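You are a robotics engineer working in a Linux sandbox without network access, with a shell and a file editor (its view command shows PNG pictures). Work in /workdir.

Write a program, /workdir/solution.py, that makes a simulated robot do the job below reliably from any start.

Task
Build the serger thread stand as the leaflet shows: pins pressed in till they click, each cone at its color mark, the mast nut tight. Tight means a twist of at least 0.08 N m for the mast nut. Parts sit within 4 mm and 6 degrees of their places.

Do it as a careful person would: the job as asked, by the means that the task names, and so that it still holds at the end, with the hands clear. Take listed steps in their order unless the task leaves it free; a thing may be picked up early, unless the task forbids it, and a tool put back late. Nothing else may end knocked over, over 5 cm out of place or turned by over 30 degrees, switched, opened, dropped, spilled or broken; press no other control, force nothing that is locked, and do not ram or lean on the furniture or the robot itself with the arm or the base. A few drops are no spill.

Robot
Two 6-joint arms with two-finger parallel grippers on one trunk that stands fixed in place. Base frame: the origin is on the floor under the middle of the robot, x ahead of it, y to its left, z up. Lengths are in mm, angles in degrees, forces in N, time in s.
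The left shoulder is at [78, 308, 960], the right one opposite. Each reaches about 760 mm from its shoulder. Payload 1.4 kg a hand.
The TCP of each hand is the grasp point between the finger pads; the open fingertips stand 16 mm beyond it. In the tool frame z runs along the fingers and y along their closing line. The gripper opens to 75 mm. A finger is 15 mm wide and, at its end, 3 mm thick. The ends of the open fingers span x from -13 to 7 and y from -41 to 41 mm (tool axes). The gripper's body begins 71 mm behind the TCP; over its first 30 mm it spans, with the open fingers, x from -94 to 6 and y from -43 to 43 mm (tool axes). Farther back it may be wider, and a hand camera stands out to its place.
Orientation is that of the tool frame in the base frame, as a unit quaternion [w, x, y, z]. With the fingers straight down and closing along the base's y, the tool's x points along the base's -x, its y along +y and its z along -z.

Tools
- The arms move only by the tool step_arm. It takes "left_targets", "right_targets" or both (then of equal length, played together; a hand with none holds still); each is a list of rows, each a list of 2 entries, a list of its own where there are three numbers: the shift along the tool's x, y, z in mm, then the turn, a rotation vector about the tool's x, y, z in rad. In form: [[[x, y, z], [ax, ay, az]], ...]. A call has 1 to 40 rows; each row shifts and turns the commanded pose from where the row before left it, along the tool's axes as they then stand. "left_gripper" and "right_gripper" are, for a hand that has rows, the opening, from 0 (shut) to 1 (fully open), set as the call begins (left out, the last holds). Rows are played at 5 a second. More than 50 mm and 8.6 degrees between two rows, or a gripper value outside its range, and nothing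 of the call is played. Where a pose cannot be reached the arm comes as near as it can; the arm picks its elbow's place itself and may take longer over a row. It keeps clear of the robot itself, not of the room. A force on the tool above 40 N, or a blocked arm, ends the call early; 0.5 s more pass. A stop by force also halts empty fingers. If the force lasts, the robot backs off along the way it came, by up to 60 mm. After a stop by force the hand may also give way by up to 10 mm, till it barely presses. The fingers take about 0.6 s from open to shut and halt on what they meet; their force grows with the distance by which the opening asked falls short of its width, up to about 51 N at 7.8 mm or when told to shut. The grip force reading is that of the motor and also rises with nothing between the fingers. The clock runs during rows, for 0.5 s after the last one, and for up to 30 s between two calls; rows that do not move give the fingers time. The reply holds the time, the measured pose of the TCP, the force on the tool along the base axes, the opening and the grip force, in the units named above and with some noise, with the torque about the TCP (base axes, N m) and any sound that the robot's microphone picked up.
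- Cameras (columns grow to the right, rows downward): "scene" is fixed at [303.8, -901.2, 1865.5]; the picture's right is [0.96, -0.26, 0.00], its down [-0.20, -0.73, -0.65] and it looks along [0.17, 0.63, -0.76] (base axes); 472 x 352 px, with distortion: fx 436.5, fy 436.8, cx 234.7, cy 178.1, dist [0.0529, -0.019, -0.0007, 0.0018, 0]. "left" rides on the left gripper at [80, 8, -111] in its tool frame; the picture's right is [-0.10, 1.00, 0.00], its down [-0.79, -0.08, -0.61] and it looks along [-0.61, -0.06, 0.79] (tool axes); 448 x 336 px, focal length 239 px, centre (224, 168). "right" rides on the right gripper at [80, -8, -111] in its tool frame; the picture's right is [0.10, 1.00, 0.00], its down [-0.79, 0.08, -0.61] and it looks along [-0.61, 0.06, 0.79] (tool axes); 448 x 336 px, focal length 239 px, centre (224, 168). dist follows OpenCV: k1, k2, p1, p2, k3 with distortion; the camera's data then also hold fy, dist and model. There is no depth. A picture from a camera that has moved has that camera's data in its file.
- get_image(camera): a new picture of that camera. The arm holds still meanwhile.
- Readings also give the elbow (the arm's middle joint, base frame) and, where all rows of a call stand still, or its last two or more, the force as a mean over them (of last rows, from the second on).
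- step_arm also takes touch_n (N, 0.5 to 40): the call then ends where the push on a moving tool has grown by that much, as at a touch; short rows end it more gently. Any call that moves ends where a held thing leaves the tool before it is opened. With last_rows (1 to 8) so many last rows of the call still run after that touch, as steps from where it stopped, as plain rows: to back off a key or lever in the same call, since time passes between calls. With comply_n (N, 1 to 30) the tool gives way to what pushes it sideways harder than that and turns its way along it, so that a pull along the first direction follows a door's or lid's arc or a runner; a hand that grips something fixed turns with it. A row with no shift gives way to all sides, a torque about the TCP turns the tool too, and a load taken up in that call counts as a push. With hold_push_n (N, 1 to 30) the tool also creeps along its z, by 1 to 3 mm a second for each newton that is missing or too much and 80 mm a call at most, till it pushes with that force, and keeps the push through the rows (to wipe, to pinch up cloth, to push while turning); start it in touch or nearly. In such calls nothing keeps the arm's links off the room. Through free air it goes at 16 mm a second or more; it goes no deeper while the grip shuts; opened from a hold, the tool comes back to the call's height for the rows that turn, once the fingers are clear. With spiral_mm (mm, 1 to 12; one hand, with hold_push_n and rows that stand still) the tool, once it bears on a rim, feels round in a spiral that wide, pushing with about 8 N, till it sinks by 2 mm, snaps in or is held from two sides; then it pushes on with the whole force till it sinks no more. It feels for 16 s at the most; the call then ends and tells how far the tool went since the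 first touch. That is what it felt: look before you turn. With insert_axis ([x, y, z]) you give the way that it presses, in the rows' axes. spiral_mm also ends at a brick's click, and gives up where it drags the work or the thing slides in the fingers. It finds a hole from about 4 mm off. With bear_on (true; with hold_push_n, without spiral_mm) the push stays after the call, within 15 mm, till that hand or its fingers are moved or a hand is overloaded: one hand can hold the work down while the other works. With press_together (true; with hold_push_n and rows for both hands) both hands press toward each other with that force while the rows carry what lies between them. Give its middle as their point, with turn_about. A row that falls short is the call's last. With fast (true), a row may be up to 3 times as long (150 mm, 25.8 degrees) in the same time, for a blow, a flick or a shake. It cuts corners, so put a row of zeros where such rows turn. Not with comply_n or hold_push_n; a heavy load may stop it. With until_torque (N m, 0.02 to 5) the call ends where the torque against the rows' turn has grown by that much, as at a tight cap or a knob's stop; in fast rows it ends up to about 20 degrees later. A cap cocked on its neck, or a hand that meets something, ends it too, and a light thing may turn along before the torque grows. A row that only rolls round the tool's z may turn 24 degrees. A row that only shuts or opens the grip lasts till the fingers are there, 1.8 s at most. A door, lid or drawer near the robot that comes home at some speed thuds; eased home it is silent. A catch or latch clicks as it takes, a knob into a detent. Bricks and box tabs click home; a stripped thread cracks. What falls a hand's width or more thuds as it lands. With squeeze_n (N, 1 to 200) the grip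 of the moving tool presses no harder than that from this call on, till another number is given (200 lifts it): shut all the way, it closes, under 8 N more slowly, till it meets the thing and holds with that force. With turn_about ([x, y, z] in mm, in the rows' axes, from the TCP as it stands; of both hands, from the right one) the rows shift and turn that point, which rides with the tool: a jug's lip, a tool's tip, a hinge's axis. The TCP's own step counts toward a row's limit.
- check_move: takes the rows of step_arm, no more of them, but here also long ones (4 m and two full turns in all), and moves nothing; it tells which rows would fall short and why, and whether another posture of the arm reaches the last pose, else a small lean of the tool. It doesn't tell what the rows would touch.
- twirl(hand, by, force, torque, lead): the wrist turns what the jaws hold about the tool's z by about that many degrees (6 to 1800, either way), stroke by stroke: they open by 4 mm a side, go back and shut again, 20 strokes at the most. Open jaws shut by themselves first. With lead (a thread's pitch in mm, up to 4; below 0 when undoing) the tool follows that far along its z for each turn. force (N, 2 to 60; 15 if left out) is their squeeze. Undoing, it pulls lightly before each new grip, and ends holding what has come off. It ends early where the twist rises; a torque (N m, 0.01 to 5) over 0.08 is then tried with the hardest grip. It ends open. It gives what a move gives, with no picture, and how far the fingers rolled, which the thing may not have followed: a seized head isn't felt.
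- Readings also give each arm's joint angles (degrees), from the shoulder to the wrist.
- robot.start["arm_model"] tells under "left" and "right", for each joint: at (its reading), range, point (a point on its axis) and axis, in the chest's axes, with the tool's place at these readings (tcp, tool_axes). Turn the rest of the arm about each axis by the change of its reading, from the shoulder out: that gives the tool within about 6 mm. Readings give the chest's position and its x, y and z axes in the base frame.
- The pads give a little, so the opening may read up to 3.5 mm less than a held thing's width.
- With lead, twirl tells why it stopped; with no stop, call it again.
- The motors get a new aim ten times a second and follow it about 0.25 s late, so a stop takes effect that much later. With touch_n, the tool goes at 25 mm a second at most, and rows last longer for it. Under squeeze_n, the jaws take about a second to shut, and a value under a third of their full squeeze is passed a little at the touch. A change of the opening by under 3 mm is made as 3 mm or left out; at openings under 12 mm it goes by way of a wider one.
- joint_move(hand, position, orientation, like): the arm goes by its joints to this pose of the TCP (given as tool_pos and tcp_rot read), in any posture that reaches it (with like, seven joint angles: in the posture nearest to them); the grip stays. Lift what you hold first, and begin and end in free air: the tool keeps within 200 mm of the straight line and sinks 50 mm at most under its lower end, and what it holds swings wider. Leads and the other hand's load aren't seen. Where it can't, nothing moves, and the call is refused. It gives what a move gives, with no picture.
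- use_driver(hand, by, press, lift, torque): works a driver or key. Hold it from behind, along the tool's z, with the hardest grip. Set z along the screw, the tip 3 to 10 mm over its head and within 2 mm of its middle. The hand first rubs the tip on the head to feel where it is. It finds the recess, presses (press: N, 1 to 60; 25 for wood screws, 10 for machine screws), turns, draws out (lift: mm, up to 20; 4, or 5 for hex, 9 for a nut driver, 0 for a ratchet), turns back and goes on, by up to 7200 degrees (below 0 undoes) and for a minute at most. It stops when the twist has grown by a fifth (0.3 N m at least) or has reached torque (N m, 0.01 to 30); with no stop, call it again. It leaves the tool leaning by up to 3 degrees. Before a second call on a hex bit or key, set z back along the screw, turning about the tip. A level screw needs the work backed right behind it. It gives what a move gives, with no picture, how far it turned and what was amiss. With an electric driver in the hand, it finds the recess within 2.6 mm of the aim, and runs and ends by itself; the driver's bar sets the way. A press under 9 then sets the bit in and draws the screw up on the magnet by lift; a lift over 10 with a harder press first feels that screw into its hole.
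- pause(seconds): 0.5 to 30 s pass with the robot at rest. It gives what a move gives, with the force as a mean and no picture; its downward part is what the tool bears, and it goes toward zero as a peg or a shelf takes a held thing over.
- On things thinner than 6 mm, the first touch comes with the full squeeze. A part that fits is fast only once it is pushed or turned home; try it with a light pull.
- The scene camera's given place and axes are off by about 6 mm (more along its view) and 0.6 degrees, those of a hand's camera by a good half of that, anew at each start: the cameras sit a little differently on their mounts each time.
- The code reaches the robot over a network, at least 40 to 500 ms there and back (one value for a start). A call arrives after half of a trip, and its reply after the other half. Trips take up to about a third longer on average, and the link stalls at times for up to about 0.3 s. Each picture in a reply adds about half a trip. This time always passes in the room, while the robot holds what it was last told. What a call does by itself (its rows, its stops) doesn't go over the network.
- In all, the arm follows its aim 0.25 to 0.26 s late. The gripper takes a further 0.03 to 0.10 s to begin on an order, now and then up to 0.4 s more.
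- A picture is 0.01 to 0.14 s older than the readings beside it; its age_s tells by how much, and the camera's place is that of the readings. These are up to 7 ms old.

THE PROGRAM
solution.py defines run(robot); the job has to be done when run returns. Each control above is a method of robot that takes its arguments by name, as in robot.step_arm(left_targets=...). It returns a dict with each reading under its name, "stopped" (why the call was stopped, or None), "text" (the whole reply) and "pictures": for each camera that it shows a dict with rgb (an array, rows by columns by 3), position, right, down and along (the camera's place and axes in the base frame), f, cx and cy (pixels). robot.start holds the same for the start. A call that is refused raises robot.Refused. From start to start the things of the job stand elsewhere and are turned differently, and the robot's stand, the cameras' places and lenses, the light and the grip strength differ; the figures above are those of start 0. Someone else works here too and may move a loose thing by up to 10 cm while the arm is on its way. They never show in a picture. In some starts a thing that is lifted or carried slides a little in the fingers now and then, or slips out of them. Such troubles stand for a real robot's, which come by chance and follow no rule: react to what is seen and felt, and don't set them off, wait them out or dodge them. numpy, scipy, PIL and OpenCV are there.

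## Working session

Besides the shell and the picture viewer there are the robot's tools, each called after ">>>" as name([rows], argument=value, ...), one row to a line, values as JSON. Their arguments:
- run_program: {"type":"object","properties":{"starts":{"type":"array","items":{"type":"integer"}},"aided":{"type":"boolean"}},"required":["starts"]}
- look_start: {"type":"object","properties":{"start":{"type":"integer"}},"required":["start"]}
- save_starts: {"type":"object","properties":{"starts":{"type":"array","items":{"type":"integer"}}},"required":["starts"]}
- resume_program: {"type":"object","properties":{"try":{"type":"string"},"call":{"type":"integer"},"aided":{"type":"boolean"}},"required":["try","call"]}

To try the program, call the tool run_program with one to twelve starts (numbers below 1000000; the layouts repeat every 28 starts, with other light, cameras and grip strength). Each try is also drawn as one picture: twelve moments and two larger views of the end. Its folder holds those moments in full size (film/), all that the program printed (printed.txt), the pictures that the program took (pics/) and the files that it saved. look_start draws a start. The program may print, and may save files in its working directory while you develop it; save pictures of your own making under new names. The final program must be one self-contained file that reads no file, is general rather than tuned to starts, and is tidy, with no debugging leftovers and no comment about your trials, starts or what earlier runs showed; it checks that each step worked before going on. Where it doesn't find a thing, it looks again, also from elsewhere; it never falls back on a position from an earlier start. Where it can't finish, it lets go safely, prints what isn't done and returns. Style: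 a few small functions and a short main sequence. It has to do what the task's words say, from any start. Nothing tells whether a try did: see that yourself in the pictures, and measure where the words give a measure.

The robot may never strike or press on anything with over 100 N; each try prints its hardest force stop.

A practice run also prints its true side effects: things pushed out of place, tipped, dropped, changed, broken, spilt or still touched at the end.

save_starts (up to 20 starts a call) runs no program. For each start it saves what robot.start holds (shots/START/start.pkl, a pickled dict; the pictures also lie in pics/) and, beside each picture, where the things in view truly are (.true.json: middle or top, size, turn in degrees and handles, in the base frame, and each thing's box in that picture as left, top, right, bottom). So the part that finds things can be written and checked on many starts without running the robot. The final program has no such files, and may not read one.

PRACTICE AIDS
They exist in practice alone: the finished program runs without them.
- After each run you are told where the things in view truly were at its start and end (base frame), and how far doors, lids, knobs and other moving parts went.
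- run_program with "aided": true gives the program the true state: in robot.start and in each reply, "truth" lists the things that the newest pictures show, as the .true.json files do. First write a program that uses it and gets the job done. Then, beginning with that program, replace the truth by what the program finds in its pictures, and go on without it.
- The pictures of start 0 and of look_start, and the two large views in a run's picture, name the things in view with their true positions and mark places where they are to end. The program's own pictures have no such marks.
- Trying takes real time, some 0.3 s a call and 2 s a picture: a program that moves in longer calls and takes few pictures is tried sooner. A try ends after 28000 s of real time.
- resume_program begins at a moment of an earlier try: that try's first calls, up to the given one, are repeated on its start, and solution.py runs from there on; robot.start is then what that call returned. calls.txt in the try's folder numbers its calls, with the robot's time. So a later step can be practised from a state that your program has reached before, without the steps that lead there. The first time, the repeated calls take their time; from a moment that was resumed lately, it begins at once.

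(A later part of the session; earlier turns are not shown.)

```bash
cd /workdir; cat src/x_dbg.py src/x_exp.py src/x_run.py; cat mont.py tools.py
```

```text
# ---- development only
import pickle, time
from PIL import Image
np.set_printoptions(precision=2, suppress=True, linewidth=200)
NAMES = {'cone holder': 'holder', 'serger cone': 'cone', 'spool pin': 'pin', 'steel mast': 'mast', 'mast extension': 'extension',
         'thread guide bar': 'bar', 'mast nut': 'nut'}
COUNT = [0]
def deg(T):
    return untwist(T) * [1, 1, 1, 57.3, 57.3, 57.3]
def overlay(world, shot, tag=''):
    im = cv2.resize(shot.rgb, None, fx=2, fy=2, interpolation=cv2.INTER_CUBIC)
    for b in world.present():
        if b.kind == 'hand' or b.kind == 'room': continue
        p = world.visible(shot.pose, b)[0]
        for u, v in (pixels(apply(inv(shot.pose) @ b.pose, p)) + .5) * 2 - .5:
            cv2.circle(im, (int(u * 16), int(v * 16)), 9, (255, 0, 0) if b.parent is None else (0, 255, 0), -1, cv2.LINE_AA, 4)
    im = np.ascontiguousarray(im[::-1, ::-1]); cv2.putText(im, '%d %s' % (COUNT[0], tag), (5, 25), 0, .8, (255, 255, 0), 2)
    Image.fromarray(im).save('o%03d.jpg' % COUNT[0], quality=90); COUNT[0] += 1

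def setup(robot):
    w = World(); tr = robot.start['truth']
    m = [t for t in tr if t['name'] == 'steel mast'][0]['centre']; w.o = o = np.array([m[0] + 65, m[1] + 240, 751.])
    trunk = Body(w, 'trunk', shift(*-o), spread(3, .3))
    w.arms = [Arm(w, robot, trunk, n) for n in ('left', 'right')]
    w.fixed = [Body(w, k, shift(), spread(0, 0)) for k in ('mat', 'racks', 'base')]
    room = Body(w, 'room', shift(), spread(0, 0)); room.shape([box((-205, 600), (-700, 600), (-60, TABLE), 500), box((-175, 175), (-420, 420), (TABLE, -.5), 500), box((250, 600), (-400, 250), (TABLE, 300), 500), box((-100-o[0], 165-o[0]), (-460-o[1], 460-o[1]), (-200, 130), 500)])
    w.parts = []
    seen=set()
    for t in tr:
        if t['name'] in NAMES and (t['name'],tuple(t['centre'])) not in seen:
            seen.add((t['name'],tuple(t['centre'])))
            k = NAMES[t['name']]; h = max(s.corners[:, 2].max() for s in SHAPES[k])
            T = shift(*(t['centre'] - o)) @ turn('z', t['yaw'] + 90 if k == 'bar' else 0)
            if t['tilt'] > 80 and k == 'cone': T = T @ turn('y', 95)
            w.parts.append(Body(w, k, T @ shift(z=-h / 2), spread((.7, .7, .3), (.1, .1, 1 if k == 'bar' else .1))))
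    for arm in w.arms:
        f = Body(w, 'fingers', shift(), spread(0, 0), arm); f.shape(fingers(75))
        s = Shot(robot.start['pictures'][arm.name]['rgb'])
        for _ in range(2): w.update(s, arm.camera, [f], [])
        print('mount', arm.name, deg(arm.camera.local), f.match); overlay(w, s, 'fingers'); f.known = False
    return w

def look(arm, tag='', *loose):
    w = arm.world; s = arm.snap(); t = time.time(); before = arm.pose
    loose = list(loose) + [b for b in w.parts if b.parent is not None and b not in loose]
    for b in loose:
        if b.parent is not None: w.cov[b.slot, b.slot] += spread(.1, .3)
    w.update(s, arm.camera, w.fixed + [b for b in w.parts if b not in loose and b.known], loose)
    print(' look', COUNT[0], tag, arm.name, 'tool moved', deg(inv(before) @ arm.pose), ' '.join('%s %.2f' % (b.kind, b.match) for b in w.fixed + loose if b.match is not None), '%.2fs' % (time.time() - t))
    overlay(w, s, tag)
    return s

def aimed(arm, target, dist=260, tilt=25, dyaw=0):
    root = (arm.parent.pose @ arm.root)[:3, 3]; yaw = np.degrees(np.arctan2(target[1] - root[1], target[0] - root[0])) + dyaw
    R = turn('z', yaw) @ turn('y', -tilt) @ DOWN @ arm.camera.local
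    R[:3, 3] = np.array(target) - R[:3, :3] @ (0, -.25 * dist, dist)
    return R @ inv(arm.camera.local)

def survey(w):
    for arm in w.arms:
        s = arm.side
        for tg, tilt in (((0, s * 230, 0), 15), ((30, s * 120, 0), 30)):
            for d in (300, 260, 220):
                T = aimed(arm, tg, d + 40, tilt)
                if arm.rough(T)[1] > 4: break
            else: continue
            arm.travel(T); look(arm, 'survey')
        park(arm)

def park(arm):
    arm.travel(arm.parent.pose @ shift(270, arm.side * 400, 980) @ turn('y', -10) @ DOWN)

SPEC = {'pin': ((72,), 15, 11.5, 34), 'holder': ((20,), 15, 37, 62), 'cone': ((70,), 15, 45, 75), 'mast': ((85, 97), 90, 18.6, 40), 'extension': ((68,), 90, 11.8, 38),
        'nut': ((11,), 15, 27, 50)}
def grasps(kind):
    hs, step = SPEC[kind][:2]
    c = grid(hs, range(-30, 91, 5))
    return turn('z', np.arange(0, 360, step)) @ (shift(z=c[:, 0]) @ turn('y', -c[:, 1]) @ DOWN)[:, None], c

def rate(arm, tools, opening, up, ignore):
    poses = np.array([tools, tools @ shift(z=-35), shift(z=up) @ tools])
    q, room = arm.rough(poses); score = np.minimum(room.min(0) / 12, 1) - .002 * abs(q[0, ..., 4:]).sum(-1)
    ok = room.min(0) > 0
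    if ok.any():
        gap = clearance(arm.balls(q[:2, ok], opening)[0], arm.obstacles(*ignore)).min(0)
        score[ok] += np.minimum(gap / 10, 1) - 1 - 5 * (gap < 2)
    return score - 5 * ~ok

def strength(arm, tools, point):
    q = arm.rough(tools)[0]; frames = [arm.parent.pose @ f for f in links(arm.root, q)]
    lever = np.array([abs((f[..., :3, k] * np.cross(point - f[..., :3, 3], (0, 0, -1))).sum(-1)) for f, k in zip(frames[3:6], (1, 2, 2))]).max(0)
    return 3700 / lever

def plan(w, part, goal, up, like=45, force=0):
    G, c = grasps(part.kind); best = None
    for arm in w.arms:
        ig = [part] + w.arms
        a, b = rate(arm, part.pose @ G, SPEC[part.kind][3], 30, ig), rate(arm, goal @ G, SPEC[part.kind][3], up, ig)
        if force: b = b + np.minimum(strength(arm, goal @ G, goal[:3, 3]) - force, 0) * .06
        s = np.minimum(a.max(1), b.max(1)) - .004 * abs(c[:, 1] - like); k = s.argmax()
        if best is None or s[k] > best[0]: best = (s[k], arm, G[k, a[k].argmax()], G[k, b[k].argmax()], c[k])
    print('plan', part.kind, best[0], best[1].name, best[4])
    return best[1:4]

def say(arm, r, tag):
    print('  ', tag, 't', r['t'], 'F', arm.force, 'M', r[arm.name + '_wrist_torque'], 'open', r[arm.name + '_opening'], r[arm.name + '_finger_force'], 'pos', arm.pose[:3, 3], 'stopped:', r['stopped'],
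          '|', ' '.join(l for l in r['text'].split('\n') if not l.startswith(('left', 'right', 'chest', 't:', 'stops so', 'stopped in'))))

def pick(arm, part, g, lift=30, squeeze=200):
    w = arm.world
    for other in w.arms:
        if other is not arm and other.pose[1, 3] * other.side < 330 - w.o[1] * other.side: park(other)
    arm.grip(SPEC[part.kind][3]); arm.travel(part.pose @ g @ shift(z=-50)); look(arm, 'pre', part)
    arm.line(part.pose @ g); arm.settle(part.pose @ g); look(arm, 'at', part); arm.settle(part.pose @ g, within=1.5)
    print('   grasp miss', deg(inv(part.pose @ g) @ arm.pose))
    say(arm, arm.grip(0, squeeze), 'grip')
    part.put(part.pose, spread(1.5, 2), arm); arm.load = part
    say(arm, arm.line(shift(z=lift) @ arm.pose, 6), 'lift'); look(arm, 'held')
    print('   in hand', deg(part.local @ g))

def bring(arm, part, g0, g1, goal, hover):
    spin = g1 @ inv(g0); tool = lambda z: goal @ shift(z=z) @ spin @ inv(part.local)
    arm.travel(tool(hover + 25)); look(arm, 'over')
    arm.line(tool(hover + 4)); arm.settle(tool(hover + 4), part.local[:3, 3]); look(arm, 'hover'); arm.settle(tool(hover + 4), part.local[:3, 3])
    print('   hover miss', deg(inv(goal @ shift(z=hover + 4) @ spin) @ part.pose))

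def release(arm, part, goal, opening):
    say(arm, arm.grip(opening), 'open'); part.put(goal, spread(1, 1)); arm.load = None
    arm.line(arm.pose @ shift(z=-45)); look(arm, 'left', part); print('   final', deg(inv(goal) @ part.pose))

def insert(arm, part, g0, g1, goal, rim, forces, sink=3.5):
    spin = g1 @ inv(g0); rnd = arm.world.random
    def tool(z, e=(0, 0), lean=(0, 0, 0)):
        pivot = shift(z=rim)
        return goal @ pivot @ twist(np.r_[e, 0, np.radians(lean)]) @ shift(z=z - rim) @ spin @ inv(part.local)
    tip = lambda: part.pose[:3, 3] - goal[:3, 3]
    arm.travel(tool(rim + 25)); look(arm, 'over'); arm.line(tool(rim + 6)); look(arm, 'hover')
    print('   hover', tip() - (0, 0, rim), deg(inv(goal @ spin) @ part.pose)[3:])
    bias = np.zeros(2); P = goal[:3, 3] + (0, 0, rim)
    for i in range(14):
        e = rnd.normal(size=2) * min(.25 * i, 1.2)
        wig = [rnd.normal(size=3) * (.3, .3, 1 if SPEC[part.kind][1] == 90 else 0) for _ in range(4)]
        arm.follow([tool(rim + z, e + bias) for z in (6, 6, 4, 2, 0, -2, -4)]); t0 = tip()
        arm.follow([tool(rim + z, e + bias, a) for z, a in zip((-6, -7, -8, -8), wig)], force=(0, 0, -1.5), point=P)
        t = tip(); print('   peck', e, bias, '->', t0 - (0, 0, rim), t - (0, 0, rim), 'F', arm.force)
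        if t[2] < rim - sink: break
        bias -= .5 * (t0[:2] - e).clip(-2, 2)
        if i % 3 == 2: look(arm, 'peck')
    else: return False
    for i in range(14):
        z = tip()[2]
        if z < 7: break
        zs = np.linspace(z, max(z - 16, -2), 8)
        r = arm.follow([tool(h, (0, 0), rnd.normal(size=3) * .4) for h in zs], force=(0, 0, -3), point=P); say(arm, r, 'down %s' % tip())
        if tip()[2] > z - 1: break
    for f in forces:
        f = min(f, strength(arm, tool(0), P))
        a = np.arange(16) * np.pi / 3
        r = arm.follow([tool(max(tip()[2] - 3, 0), (0, 0), (1.2 * np.cos(b), 1.2 * np.sin(b), 0)) for b in a] + [tool(0)], force=(0, 0, -f), point=P); say(arm, r, 'press %d %s' % (f, tip()))
        if 'snap' in r['text']: break
    arm.follow([tool(max(tip()[2], 0))] * 5)
    look(arm, 'in'); print('   now', deg(inv(goal @ spin) @ part.pose))
    return True

def colour_y(c):
    return c.order

def run(robot):
    w = setup(robot); survey(w)
    by = lambda k: sorted([p for p in w.parts if p.kind == k], key=lambda p: p.pose[1, 3])
    jobs = [(p, shift(ROW, y, DECK - 12), 12, (10, 15, 20, 25, 30, 34)) for p, y in zip(by('pin'), MARKS.values())]
    jobs += [(p, shift(ROW, y, DECK), 80, (4,)) for p, y in zip(by('holder'), MARKS.values())]
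    jobs += [(p, shift(ROW, y, DECK + 3.9), 76, (3, 6)) for p, y in zip(by('cone'), MARKS.values())]
    jobs += [(by('mast')[0], shift(ROW, 0, 26), 17.6, (5, 10, 15, 20)), (by('extension')[0], shift(ROW, 0, 118), 18, (5, 10, 15, 20))]
    for part, goal, rim, forces in jobs:
        try:
            arm, g0, g1 = plan(w, part, goal, rim + 25, 35 if part.kind != 'cone' else 55, 32 if part.kind == 'pin' else 0)
            pick(arm, part, g0); insert(arm, part, g0, g1, goal, rim, forces)
            release(arm, part, goal, SPEC[part.kind][3])
        except Trouble as e:
            print('TROUBLE', e); return
import sys,glob
from tools import *
d=sys.argv[1]; ids=[int(a) for a in sys.argv[3:]]; cols=int(sys.argv[2])
ims=[np.array(Image.open(glob.glob(f'runs/{d}*/o{i:03d}.jpg')[0])) for i in ids]
g=grid(ims,cols)
if g.shape[1]>1900: g=cv2.resize(g,None,fx=1900/g.shape[1],fy=1900/g.shape[1],interpolation=cv2.INTER_AREA)
save(g,'a')
import pickle, json, numpy as np, cv2
from PIL import Image
def load(s): return pickle.load(open(f'/workdir/shots/{s}/start.pkl','rb'))
def up(a,k): return cv2.resize(a,None,fx=k,fy=k,interpolation=cv2.INTER_CUBIC)
def save(a,n): Image.fromarray(a).save(f'/workdir/v/{n}.png')
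def grid(ims,cols):
    h=max(i.shape[0] for i in ims); w=max(i.shape[1] for i in ims)
    rows=(len(ims)+cols-1)//cols
    o=np.zeros((rows*h,cols*w,3),np.uint8)
    for k,i in enumerate(ims): o[k//cols*h:k//cols*h+i.shape[0],k%cols*w:k%cols*w+i.shape[1]]=i
    return o
def truth(s):
    out={}
    for c in ('scene','left','right'):
        for t in json.load(open(f'/workdir/shots/{s}/pics/000_{c}.true.json'))['things']:
            out[(t['name'],tuple(t.get('centre',t.get('top'))))]=t
    return [out[k] for k in sorted(out)]
def origin(s):
    for t in truth(s):
        if t['name']=='steel mast': return np.array([t['centre'][0]+65,t['centre'][1]+240,751.])
def proj(c,P):
    d=np.asarray(P,float)-c['position']; z=d@c['along']; x=d@c['right']/z; y=d@c['down']/z
    if c.get('dist') is not None:
        k1,k2,p1,p2,k3=c['dist']; r=x*x+y*y; g=1+k1*r+k2*r*r
        x,y=x*g+2*p1*x*y+p2*(r+2*x*x),y*g+p1*(r+2*y*y)+2*p2*x*y
    return np.stack([c['cx']+c['f']*x,c['cy']+c.get('fy',c['f'])*y],-1)
def rect(c,x0,x1,y0,y1,z,k=1):
    X,Y=np.meshgrid(np.arange(x1,x0,-1/k),np.arange(y1,y0,-1/k),indexing='ij')
    uv=proj(c,np.stack([X,Y,X*0+z],-1)).astype(np.float32)-.5
    return cv2.remap(c['rgb'],uv[...,0],uv[...,1],cv2.INTER_CUBIC)
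```

View /workdir/start0/pics/000_scene.png

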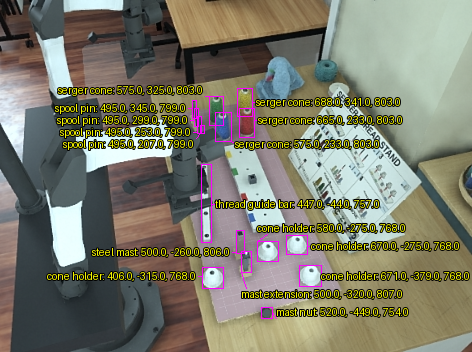

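```bash
cd /workdir; ls v runs/012_start19 | head -80; sed -n 1,400p runs/012_start19/printed.txt | cut -c1-220 | tail -90
```

```text
runs/012_start19:
calls.txt
film
film.png
o000.jpg
o001.jpg
o002.jpg
o003.jpg
o004.jpg
o005.jpg
o006.jpg
o007.jpg
o008.jpg
o009.jpg
o010.jpg
o011.jpg
o012.jpg
o013.jpg
o014.jpg
o015.jpg
o016.jpg
o017.jpg
o018.jpg
o019.jpg
o020.jpg
o021.jpg
o022.jpg
o023.jpg
o024.jpg
o025.jpg
o026.jpg
o027.jpg
o028.jpg
o029.jpg
o030.jpg
o031.jpg
o032.jpg
o033.jpg
o034.jpg
o035.jpg
o036.jpg
o037.jpg
o038.jpg
o039.jpg
o040.jpg
o041.jpg
o042.jpg
o043.jpg
o044.jpg
o045.jpg
o046.jpg
o047.jpg
o048.jpg
o049.jpg
o050.jpg
o051.jpg
o052.jpg
o053.jpg
o054.jpg
o055.jpg
o056.jpg
o057.jpg
o058.jpg
o059.jpg
o060.jpg
o061.jpg
o062.jpg
o063.jpg
o064.jpg
o065.jpg
o066.jpg
o067.jpg
o068.jpg
o069.jpg
o070.jpg
o071.jpg
o072.jpg
o073.jpg
o074.jpg
o075.jpg
plan cone 0.926092565183057 left [70. 45.]
 look 86 pre left tool moved [ 0.25 -0.14 -0.2   0.01  0.04  0.01] mat 0.96 cone 0.61 0.17s
 look 87 at left tool moved [-0.26 -0.12 -0.47  0.04 -0.01 -0.07] mat 0.91 cone 0.67 0.12s
   grasp miss [-1.64 -0.72 -0.59  0.27 -0.63  0.11]
   grip t 578.1 F [1.3 0.7 1.2] M [-0.03, 0.17, 0.03] open 45.6 58.3 pos [124.7  336.28  70.51] stopped: None | 
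   lift t 579.9 F [ 0.1 -0.7 -3.3] M [0.04, -0.05, -0.04] open 45.6 57.5 pos [119.46 335.89  97.96] stopped: None | 
 look 88 held left tool moved [ 0.62  0.16  0.06 -0.01  0.1  -0.03] mat 0.87 cone 0.64 0.20s
   in hand [-0.37  0.64  2.21  0.26  1.08 -0.16]
 look 89 over left tool moved [ 0.72 -0.29  0.3   0.02  0.11 -0.01] mat 0.72 base 0.87 cone 0.62 0.36s
 look 90 hover left tool moved [-0.03 -1.15 -0.03  0.18  0.    0.12] mat 0.73 base 0.88 cone 0.66 0.38s
   hover [-6.51  1.64  2.88] [-0.38  1.28  0.17]
   peck [-0. -0.] [0. 0.] -> [-5.8   2.77 -8.28] [-11.13   6.51 -18.01] F [-2.7  2.3 -2.2]
   down [-16.08   9.21  27.48] t 591.1 F [0.  0.6 0.5] M [0.0, -0.03, -0.04] open 45.4 57.8 pos [ 30.89  63.19 124.31] stopped: None | 
   down [-13.65   8.4   -1.52] t 593.4 F [-2.2 -0.1  0.8] M [-0.01, -0.07, 0.09] open 45.4 58.0 pos [32.38 62.94 95.35] stopped: None | 
   press 3 [-8.55  3.99 -3.12] t 597.4 F [-6.   4.7  3.3] M [-0.08, -0.04, -0.07] open 45.4 57.8 pos [36.32 59.32 93.76] stopped: None | 
   press 6 [-8.42  3.37 -2.33] t 601.4 F [-3.3  2.9  6.2] M [-0.1, -0.11, 0.02] open 45.4 57.5 pos [36.14 59.04 94.56] stopped: None | 
 look 91 in left tool moved [ 0.07  0.58  0.12 -0.09  0.   -0.02] mat 0.64 base 0.79 cone 0.64 0.47s
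   now [-8.58 -2.5  -3.53 -0.18  1.12  0.19]
   open t 605.0 F [-1.6  0.8 -0.2] M [0.04, 0.06, 0.0] open 74.5 0.1 pos [37.47 59.59 94.07] stopped: None | 
 look 92 left left tool moved [ 0.07 -0.19  0.19  0.    0.02  0.03] mat 0.74 base 0.78 cone 0.42 0.50s
   final [-0.65  1.54 -1.95 -0.29 -1.67  0.02]
plan cone 0.9768913185139778 left [70. 55.]
 look 93 pre left tool moved [ 0.42  1.09 -0.17 -0.21  0.05 -0.08] mat 0.79 base 0.65 cone 0.85 0.12s
 look 94 at left tool moved [ 0.51 -0.04 -0.09  0.01  0.07 -0.  ] mat 0.74 cone 0.70 0.09s
   grasp miss [ 0.31 -0.22 -0.59  0.2  -0.06  0.01]
   grip t 617.9 F [ 1.6  0.8 -0.7] M [0.0, 0.01, 0.03] open 46.0 57.7 pos [ 20.69 358.39  69.27] stopped: None | 
   lift t 619.7 F [ 0.5 -0.3 -2.5] M [0.06, -0.08, 0.05] open 46.0 58.3 pos [ 16.29 356.94  97.65] stopped: None | 
 look 95 held left tool moved [ 0.36  0.19 -0.03 -0.03  0.06  0.01] mat 0.97 cone 0.71 0.17s
   in hand [-1.62  0.49  1.9  -0.09  0.48 -0.03]
 look 96 over left tool moved [ 0.68 -0.56  0.    0.09  0.11  0.1 ] mat 0.63 base 0.85 cone 0.63 0.29s
 look 97 hover left tool moved [ 0.56 -1.24 -0.06  0.21  0.09  0.09] mat 0.76 base 0.89 cone 0.62 0.33s
   hover [-8.11  1.75 -0.23] [-0.42  1.19  0.3 ]
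   peck [-0.  0.] [0. 0.] -> [-7.09  2.18 -8.9 ] [-14.91   5.35 -19.81] F [-1.8  0.9 -1.3]
   down [-12.5    2.87  31.71] t 629.6 F [-0.5  0.4  3.4] M [-0.02, 0.05, -0.01] open 46.0 58.2 pos [ 32.14 140.35 127.09] stopped: None | 
   down [-4.08  1.86 11.6 ] t 631.8 F [-0.5 -0.6 -2.2] M [0.0, -0.31, -0.05] open 46.0 57.7 pos [ 39.27 139.76 106.97] stopped: None | 
   down [-2.31  0.16  0.8 ] t 634.0 F [-1.8  0.8  8.9] M [0.06, 0.43, -0.07] open 46.0 57.4 pos [ 39.73 138.26  96.12] stopped: None | 
   press 3 [-1.79 -0.18  0.68] t 638.0 F [3.1 0.6 2.4] M [-0.04, -0.08, -0.1] open 46.0 58.3 pos [ 40.78 138.05  96.02] stopped: None | 
   press 6 [-1.01 -0.64  1.41] t 641.9 F [0.1 0.1 2.3] M [-0.04, -0.2, 0.03] open 46.0 57.9 pos [ 40.95 137.86  96.73] stopped: None | 
 look 98 in left tool moved [ 0.1   0.39  0.05 -0.04  0.02 -0.04] mat 0.92 base 0.62 cone 0.65 0.39s
   now [-1.72 -0.34  0.15 -0.03  0.28  0.23]
   open t 645.5 F [ 1.8  1.  -0.9] M [0.0, 0.02, -0.04] open 75.0 0.2 pos [ 41.69 138.21  96.43] stopped: None | 
 look 99 left left tool moved [ 0.03 -0.02  0.12  0.01  0.01 -0.03] mat 0.69 base 0.76 cone 0.68 0.50s
   final [-1.2   0.7   0.02 -0.11 -0.77  0.23]
plan mast 0.843880659187908 right [97. 35.]
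 look 100 pre right tool moved [ 0.35  0.07 -0.14  0.    0.06 -0.07] mat 0.75 racks 0.81 base 0.72 mast 0.82 0.50s
 look 101 at right tool moved [ 0.03 -0.07  0.03  0.03  0.    0.01] mat 0.61 racks 0.83 base 0.80 mast 0.84 0.39s
   grasp miss [ 0.23  0.2  -0.65  0.58  0.24  0.04]
   grip t 664.8 F [ 2.2 -0.2 -0.2] M [0.03, 0.03, 0.03] open 18.1 57.7 pos [ -64.23 -238.8    98.18] stopped: None | 
   lift t 666.6 F [ 0.9 -0.5 -1.7] M [0.07, -0.06, 0.0] open 18.1 57.7 pos [ -64.47 -239.18  126.79] stopped: None | 
 look 102 held right tool moved [ 0.27 -0.01  0.04 -0.01  0.03 -0.03] mat 0.78 racks 0.88 base 0.79 mast 0.81 0.47s
   in hand [ 0.71  0.16  1.1  -0.7   0.06 -1.24]
 look 103 over right tool moved [-1.44  1.03  0.98 -0.13 -0.03 -0.01] mat 0.96 racks 0.87 base 0.82 mast 0.79 0.39s
 look 104 hover right tool moved [-0.52  0.17  0.1  -0.05 -0.04 -0.04] mat 0.96 racks 0.88 base 0.86 mast 0.76 0.40s
   hover [-1.1  -2.72  3.21] [0.49 0.63 0.09]
   peck [0. 0.] [0. 0.] -> [ 0.71 -1.9  -0.52] [-0.4  -0.69 -0.2 ] F [-3.7 -3.   2.7]
   peck [0.22 0.06] [-0.35  0.95] -> [-0.12 -0.44 -0.49] [ 0.24 -0.42  0.4 ] F [5.5 2.1 4.8]
   peck [ 0.53 -0.45] [-0.18  1.2 ] -> [ 0.56 -2.45 -0.61] [-0.49 -1.37 -0.51] F [-4.1 -2.9  2.9]
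 look 105 peck right tool moved [ 0.15 -0.8  -0.9   0.11 -0.09  0.23] mat 0.91 racks 0.89 base 0.86 mast 0.77 0.41s
   peck [ 1.95 -0.35] [-0.2  2.2] -> [ 0.96 -0.62 -0.07] [ 0.94 -0.36  0.22] F [2.8 0.3 3. ]
   peck [0.8  1.22] [0.29 2.33] -> [-0.34  0.89 -4.79] [ -0.31   0.99 -15.48] F [-3.6 -1.7 -0.9]
   press 5 [ 1.17  0.73 -2.67] t 695.3 F [2.8 2.5 5.4] M [-0.05, 0.0, 0.01] open 18.1 58.1 pos [ 46.01   0.75 121.61] stopped: None | 
   press 10 [ 2.33  0.41 -1.07] t 699.3 F [5.  3.5 9.2] M [-0.03, -0.01, -0.01] open 18.1 58.2 pos [ 46.79   0.44 123.2 ] stopped: None | 
   press 15 [ 1.94  0.3  -0.1 ] t 703.5 F [ 3.8  2.  13.9] M [-0.03, -0.1, 0.0] open 18.1 58.2 pos [ 46.41   0.11 124.17] stopped: None | 
   press 20 [1.56 0.07 0.26] t 707.5 F [ 1.   1.5 20.2] M [0.08, -0.05, -0.03] open 18.1 57.4 pos [ 45.87  -0.07 124.53] stopped: None | 
 look 106 in right tool moved [-0.21  0.18  0.24 -0.04 -0.01  0.06] mat 0.99 racks 0.85 base 0.95 mast 0.66 0.47s
   now [ 0.9   0.38 -3.43  0.47 -0.27  0.67]
   open t 711.1 F [2.4 2.2 0.9] M [0.02, 0.06, 0.02] open 40.0 0.0 pos [ 45.77   1.69 121.62] stopped: None | 
 look 107 left right tool moved [-0.14  0.27  0.3  -0.06  0.    0.08] mat 0.94 racks 0.85 base 0.91 mast 0.69 0.43s
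   final [-0.27 -0.82 -2.07  1.64  0.08  0.79]
plan extension 0.8060077390640685 left [68. 50.]
 look 108 pre left tool moved [-0.31  0.01 -0.22  0.02 -0.05 -0.02] mat 0.92 racks 0.87 extension 0.81 0.19s
 look 109 at left tool moved [ 0.26  0.34  0.04 -0.02 -0.   -0.02] mat 0.98 racks 0.81 extension 0.83 0.20s
   grasp miss [-0.   -0.08  0.13  0.11  0.02  0.05]
   grip t 733.3 F [ 0.6 -4.   0.3] M [0.12, 0.03, 0.04] open 17.6 57.9 pos [ -65.78 -299.78   66.33] stopped: None | 
   lift t 735.1 F [ 1.2 -1.6 -1.9] M [-0.03, -0.02, -0.01] open 17.6 57.9 pos [ -65.51 -299.34   95.2 ] stopped: None | 
 look 110 held left tool moved [ 0.61  0.35 -0.01 -0.03  0.07 -0.07] mat 0.98 racks 0.91 extension 0.87 0.27s
   in hand [-3.25  0.21  0.7  -0.16  1.17  0.44]
 look 111 over left tool moved [ 1.69 -0.6  -0.15  0.07  0.26  0.12] extension 0.87 0.23s
 look 112 hover left tool moved [ 0.54 -0.55 -0.73  0.07  0.09  0.1 ] extension 0.87 0.26s
   hover [-2.27  1.1   6.61] [ 0.34 -0.14 -0.13]
   peck [ 0. -0.] [0. 0.] -> [-0.04  0.88 -4.09] [ -1.08   2.28 -11.64] F [ 4.4 -3.7  0.7]
   press 5 [-2.34 -0.44 -4.35] t 749.1 F [-0.4  1.7  5.1] M [-0.03, 0.05, -0.05] open 17.6 57.7 pos [ 39.58  -0.08 179.53] stopped: None | 
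   press 10 [-1.95 -1.38 -3.46] t 753.2 F [-0.8  1.6  8.7] M [-0.09, -0.06, -0.02] open 17.6 57.7 pos [ 39.88  -1.19 180.41] stopped: None | 
   press 15 [-1.57 -2.88 -2.44] t 757.2 F [ 0.   1.8 12.7] M [-0.11, -0.01, -0.05] open 17.6 58.3 pos [ 39.98  -2.23 181.41] stopped: None | 
   press 20 [-1.39 -2.03 -3.05] t 761.2 F [ 0.2  0.1 18.5] M [-0.07, -0.07, 0.0] open 17.6 58.0 pos [ 40.08  -1.38 180.8 ] stopped: None | 
 look 113 in left tool moved [ 0.03  0.71  0.15 -0.1   0.01 -0.01] mat 0.62 extension 0.70 0.28s
   now [ 1.74 -0.09 -5.75  0.38 -0.07  0.45]
   open t 764.8 F [ 0.3  0.  -1.3] M [-0.03, -0.06, 0.03] open 37.6 0.1 pos [ 41.65   1.05 179.06] stopped: None | 
 look 114 left left tool moved [-0.43 -0.38 -0.71  0.09 -0.03 -0.11] mat 0.50 extension 0.59 0.37s
   final [ 0.53 -1.16 -1.34 -0.01  0.44  0.02]
```

```bash
cd /workdir; export OMP_NUM_THREADS=1; python mont.py 012_start19 2 100 102 108 110; ls runs/012_start19/pics | tail -5; tail -30 runs/012_start19/calls.txt
```

```text
535_left.png
544_left.json
544_left.png
547_left.json
547_left.png
466 709.1 s get_image
467 711.1 s step_arm
468 712.5 s step_arm
469 712.5 s get_image
470 719.1 s step_arm
471 720.5 s step_arm
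472 728.3 s step_arm
473 728.4 s get_image
474 730.0 s step_arm
475 730.8 s step_arm
476 731.5 s step_arm
477 731.6 s get_image
478 733.3 s step_arm
479 735.1 s step_arm
480 735.1 s get_image
481 740.0 s step_arm
482 740.1 s get_image
483 741.4 s step_arm
484 741.5 s get_image
485 743.8 s step_arm
486 745.2 s step_arm
487 749.1 s step_arm
488 753.2 s step_arm
489 757.2 s step_arm
490 761.2 s step_arm
491 762.8 s step_arm
492 763.0 s get_image
493 764.8 s step_arm
494 766.1 s step_arm
495 766.2 s get_image
```

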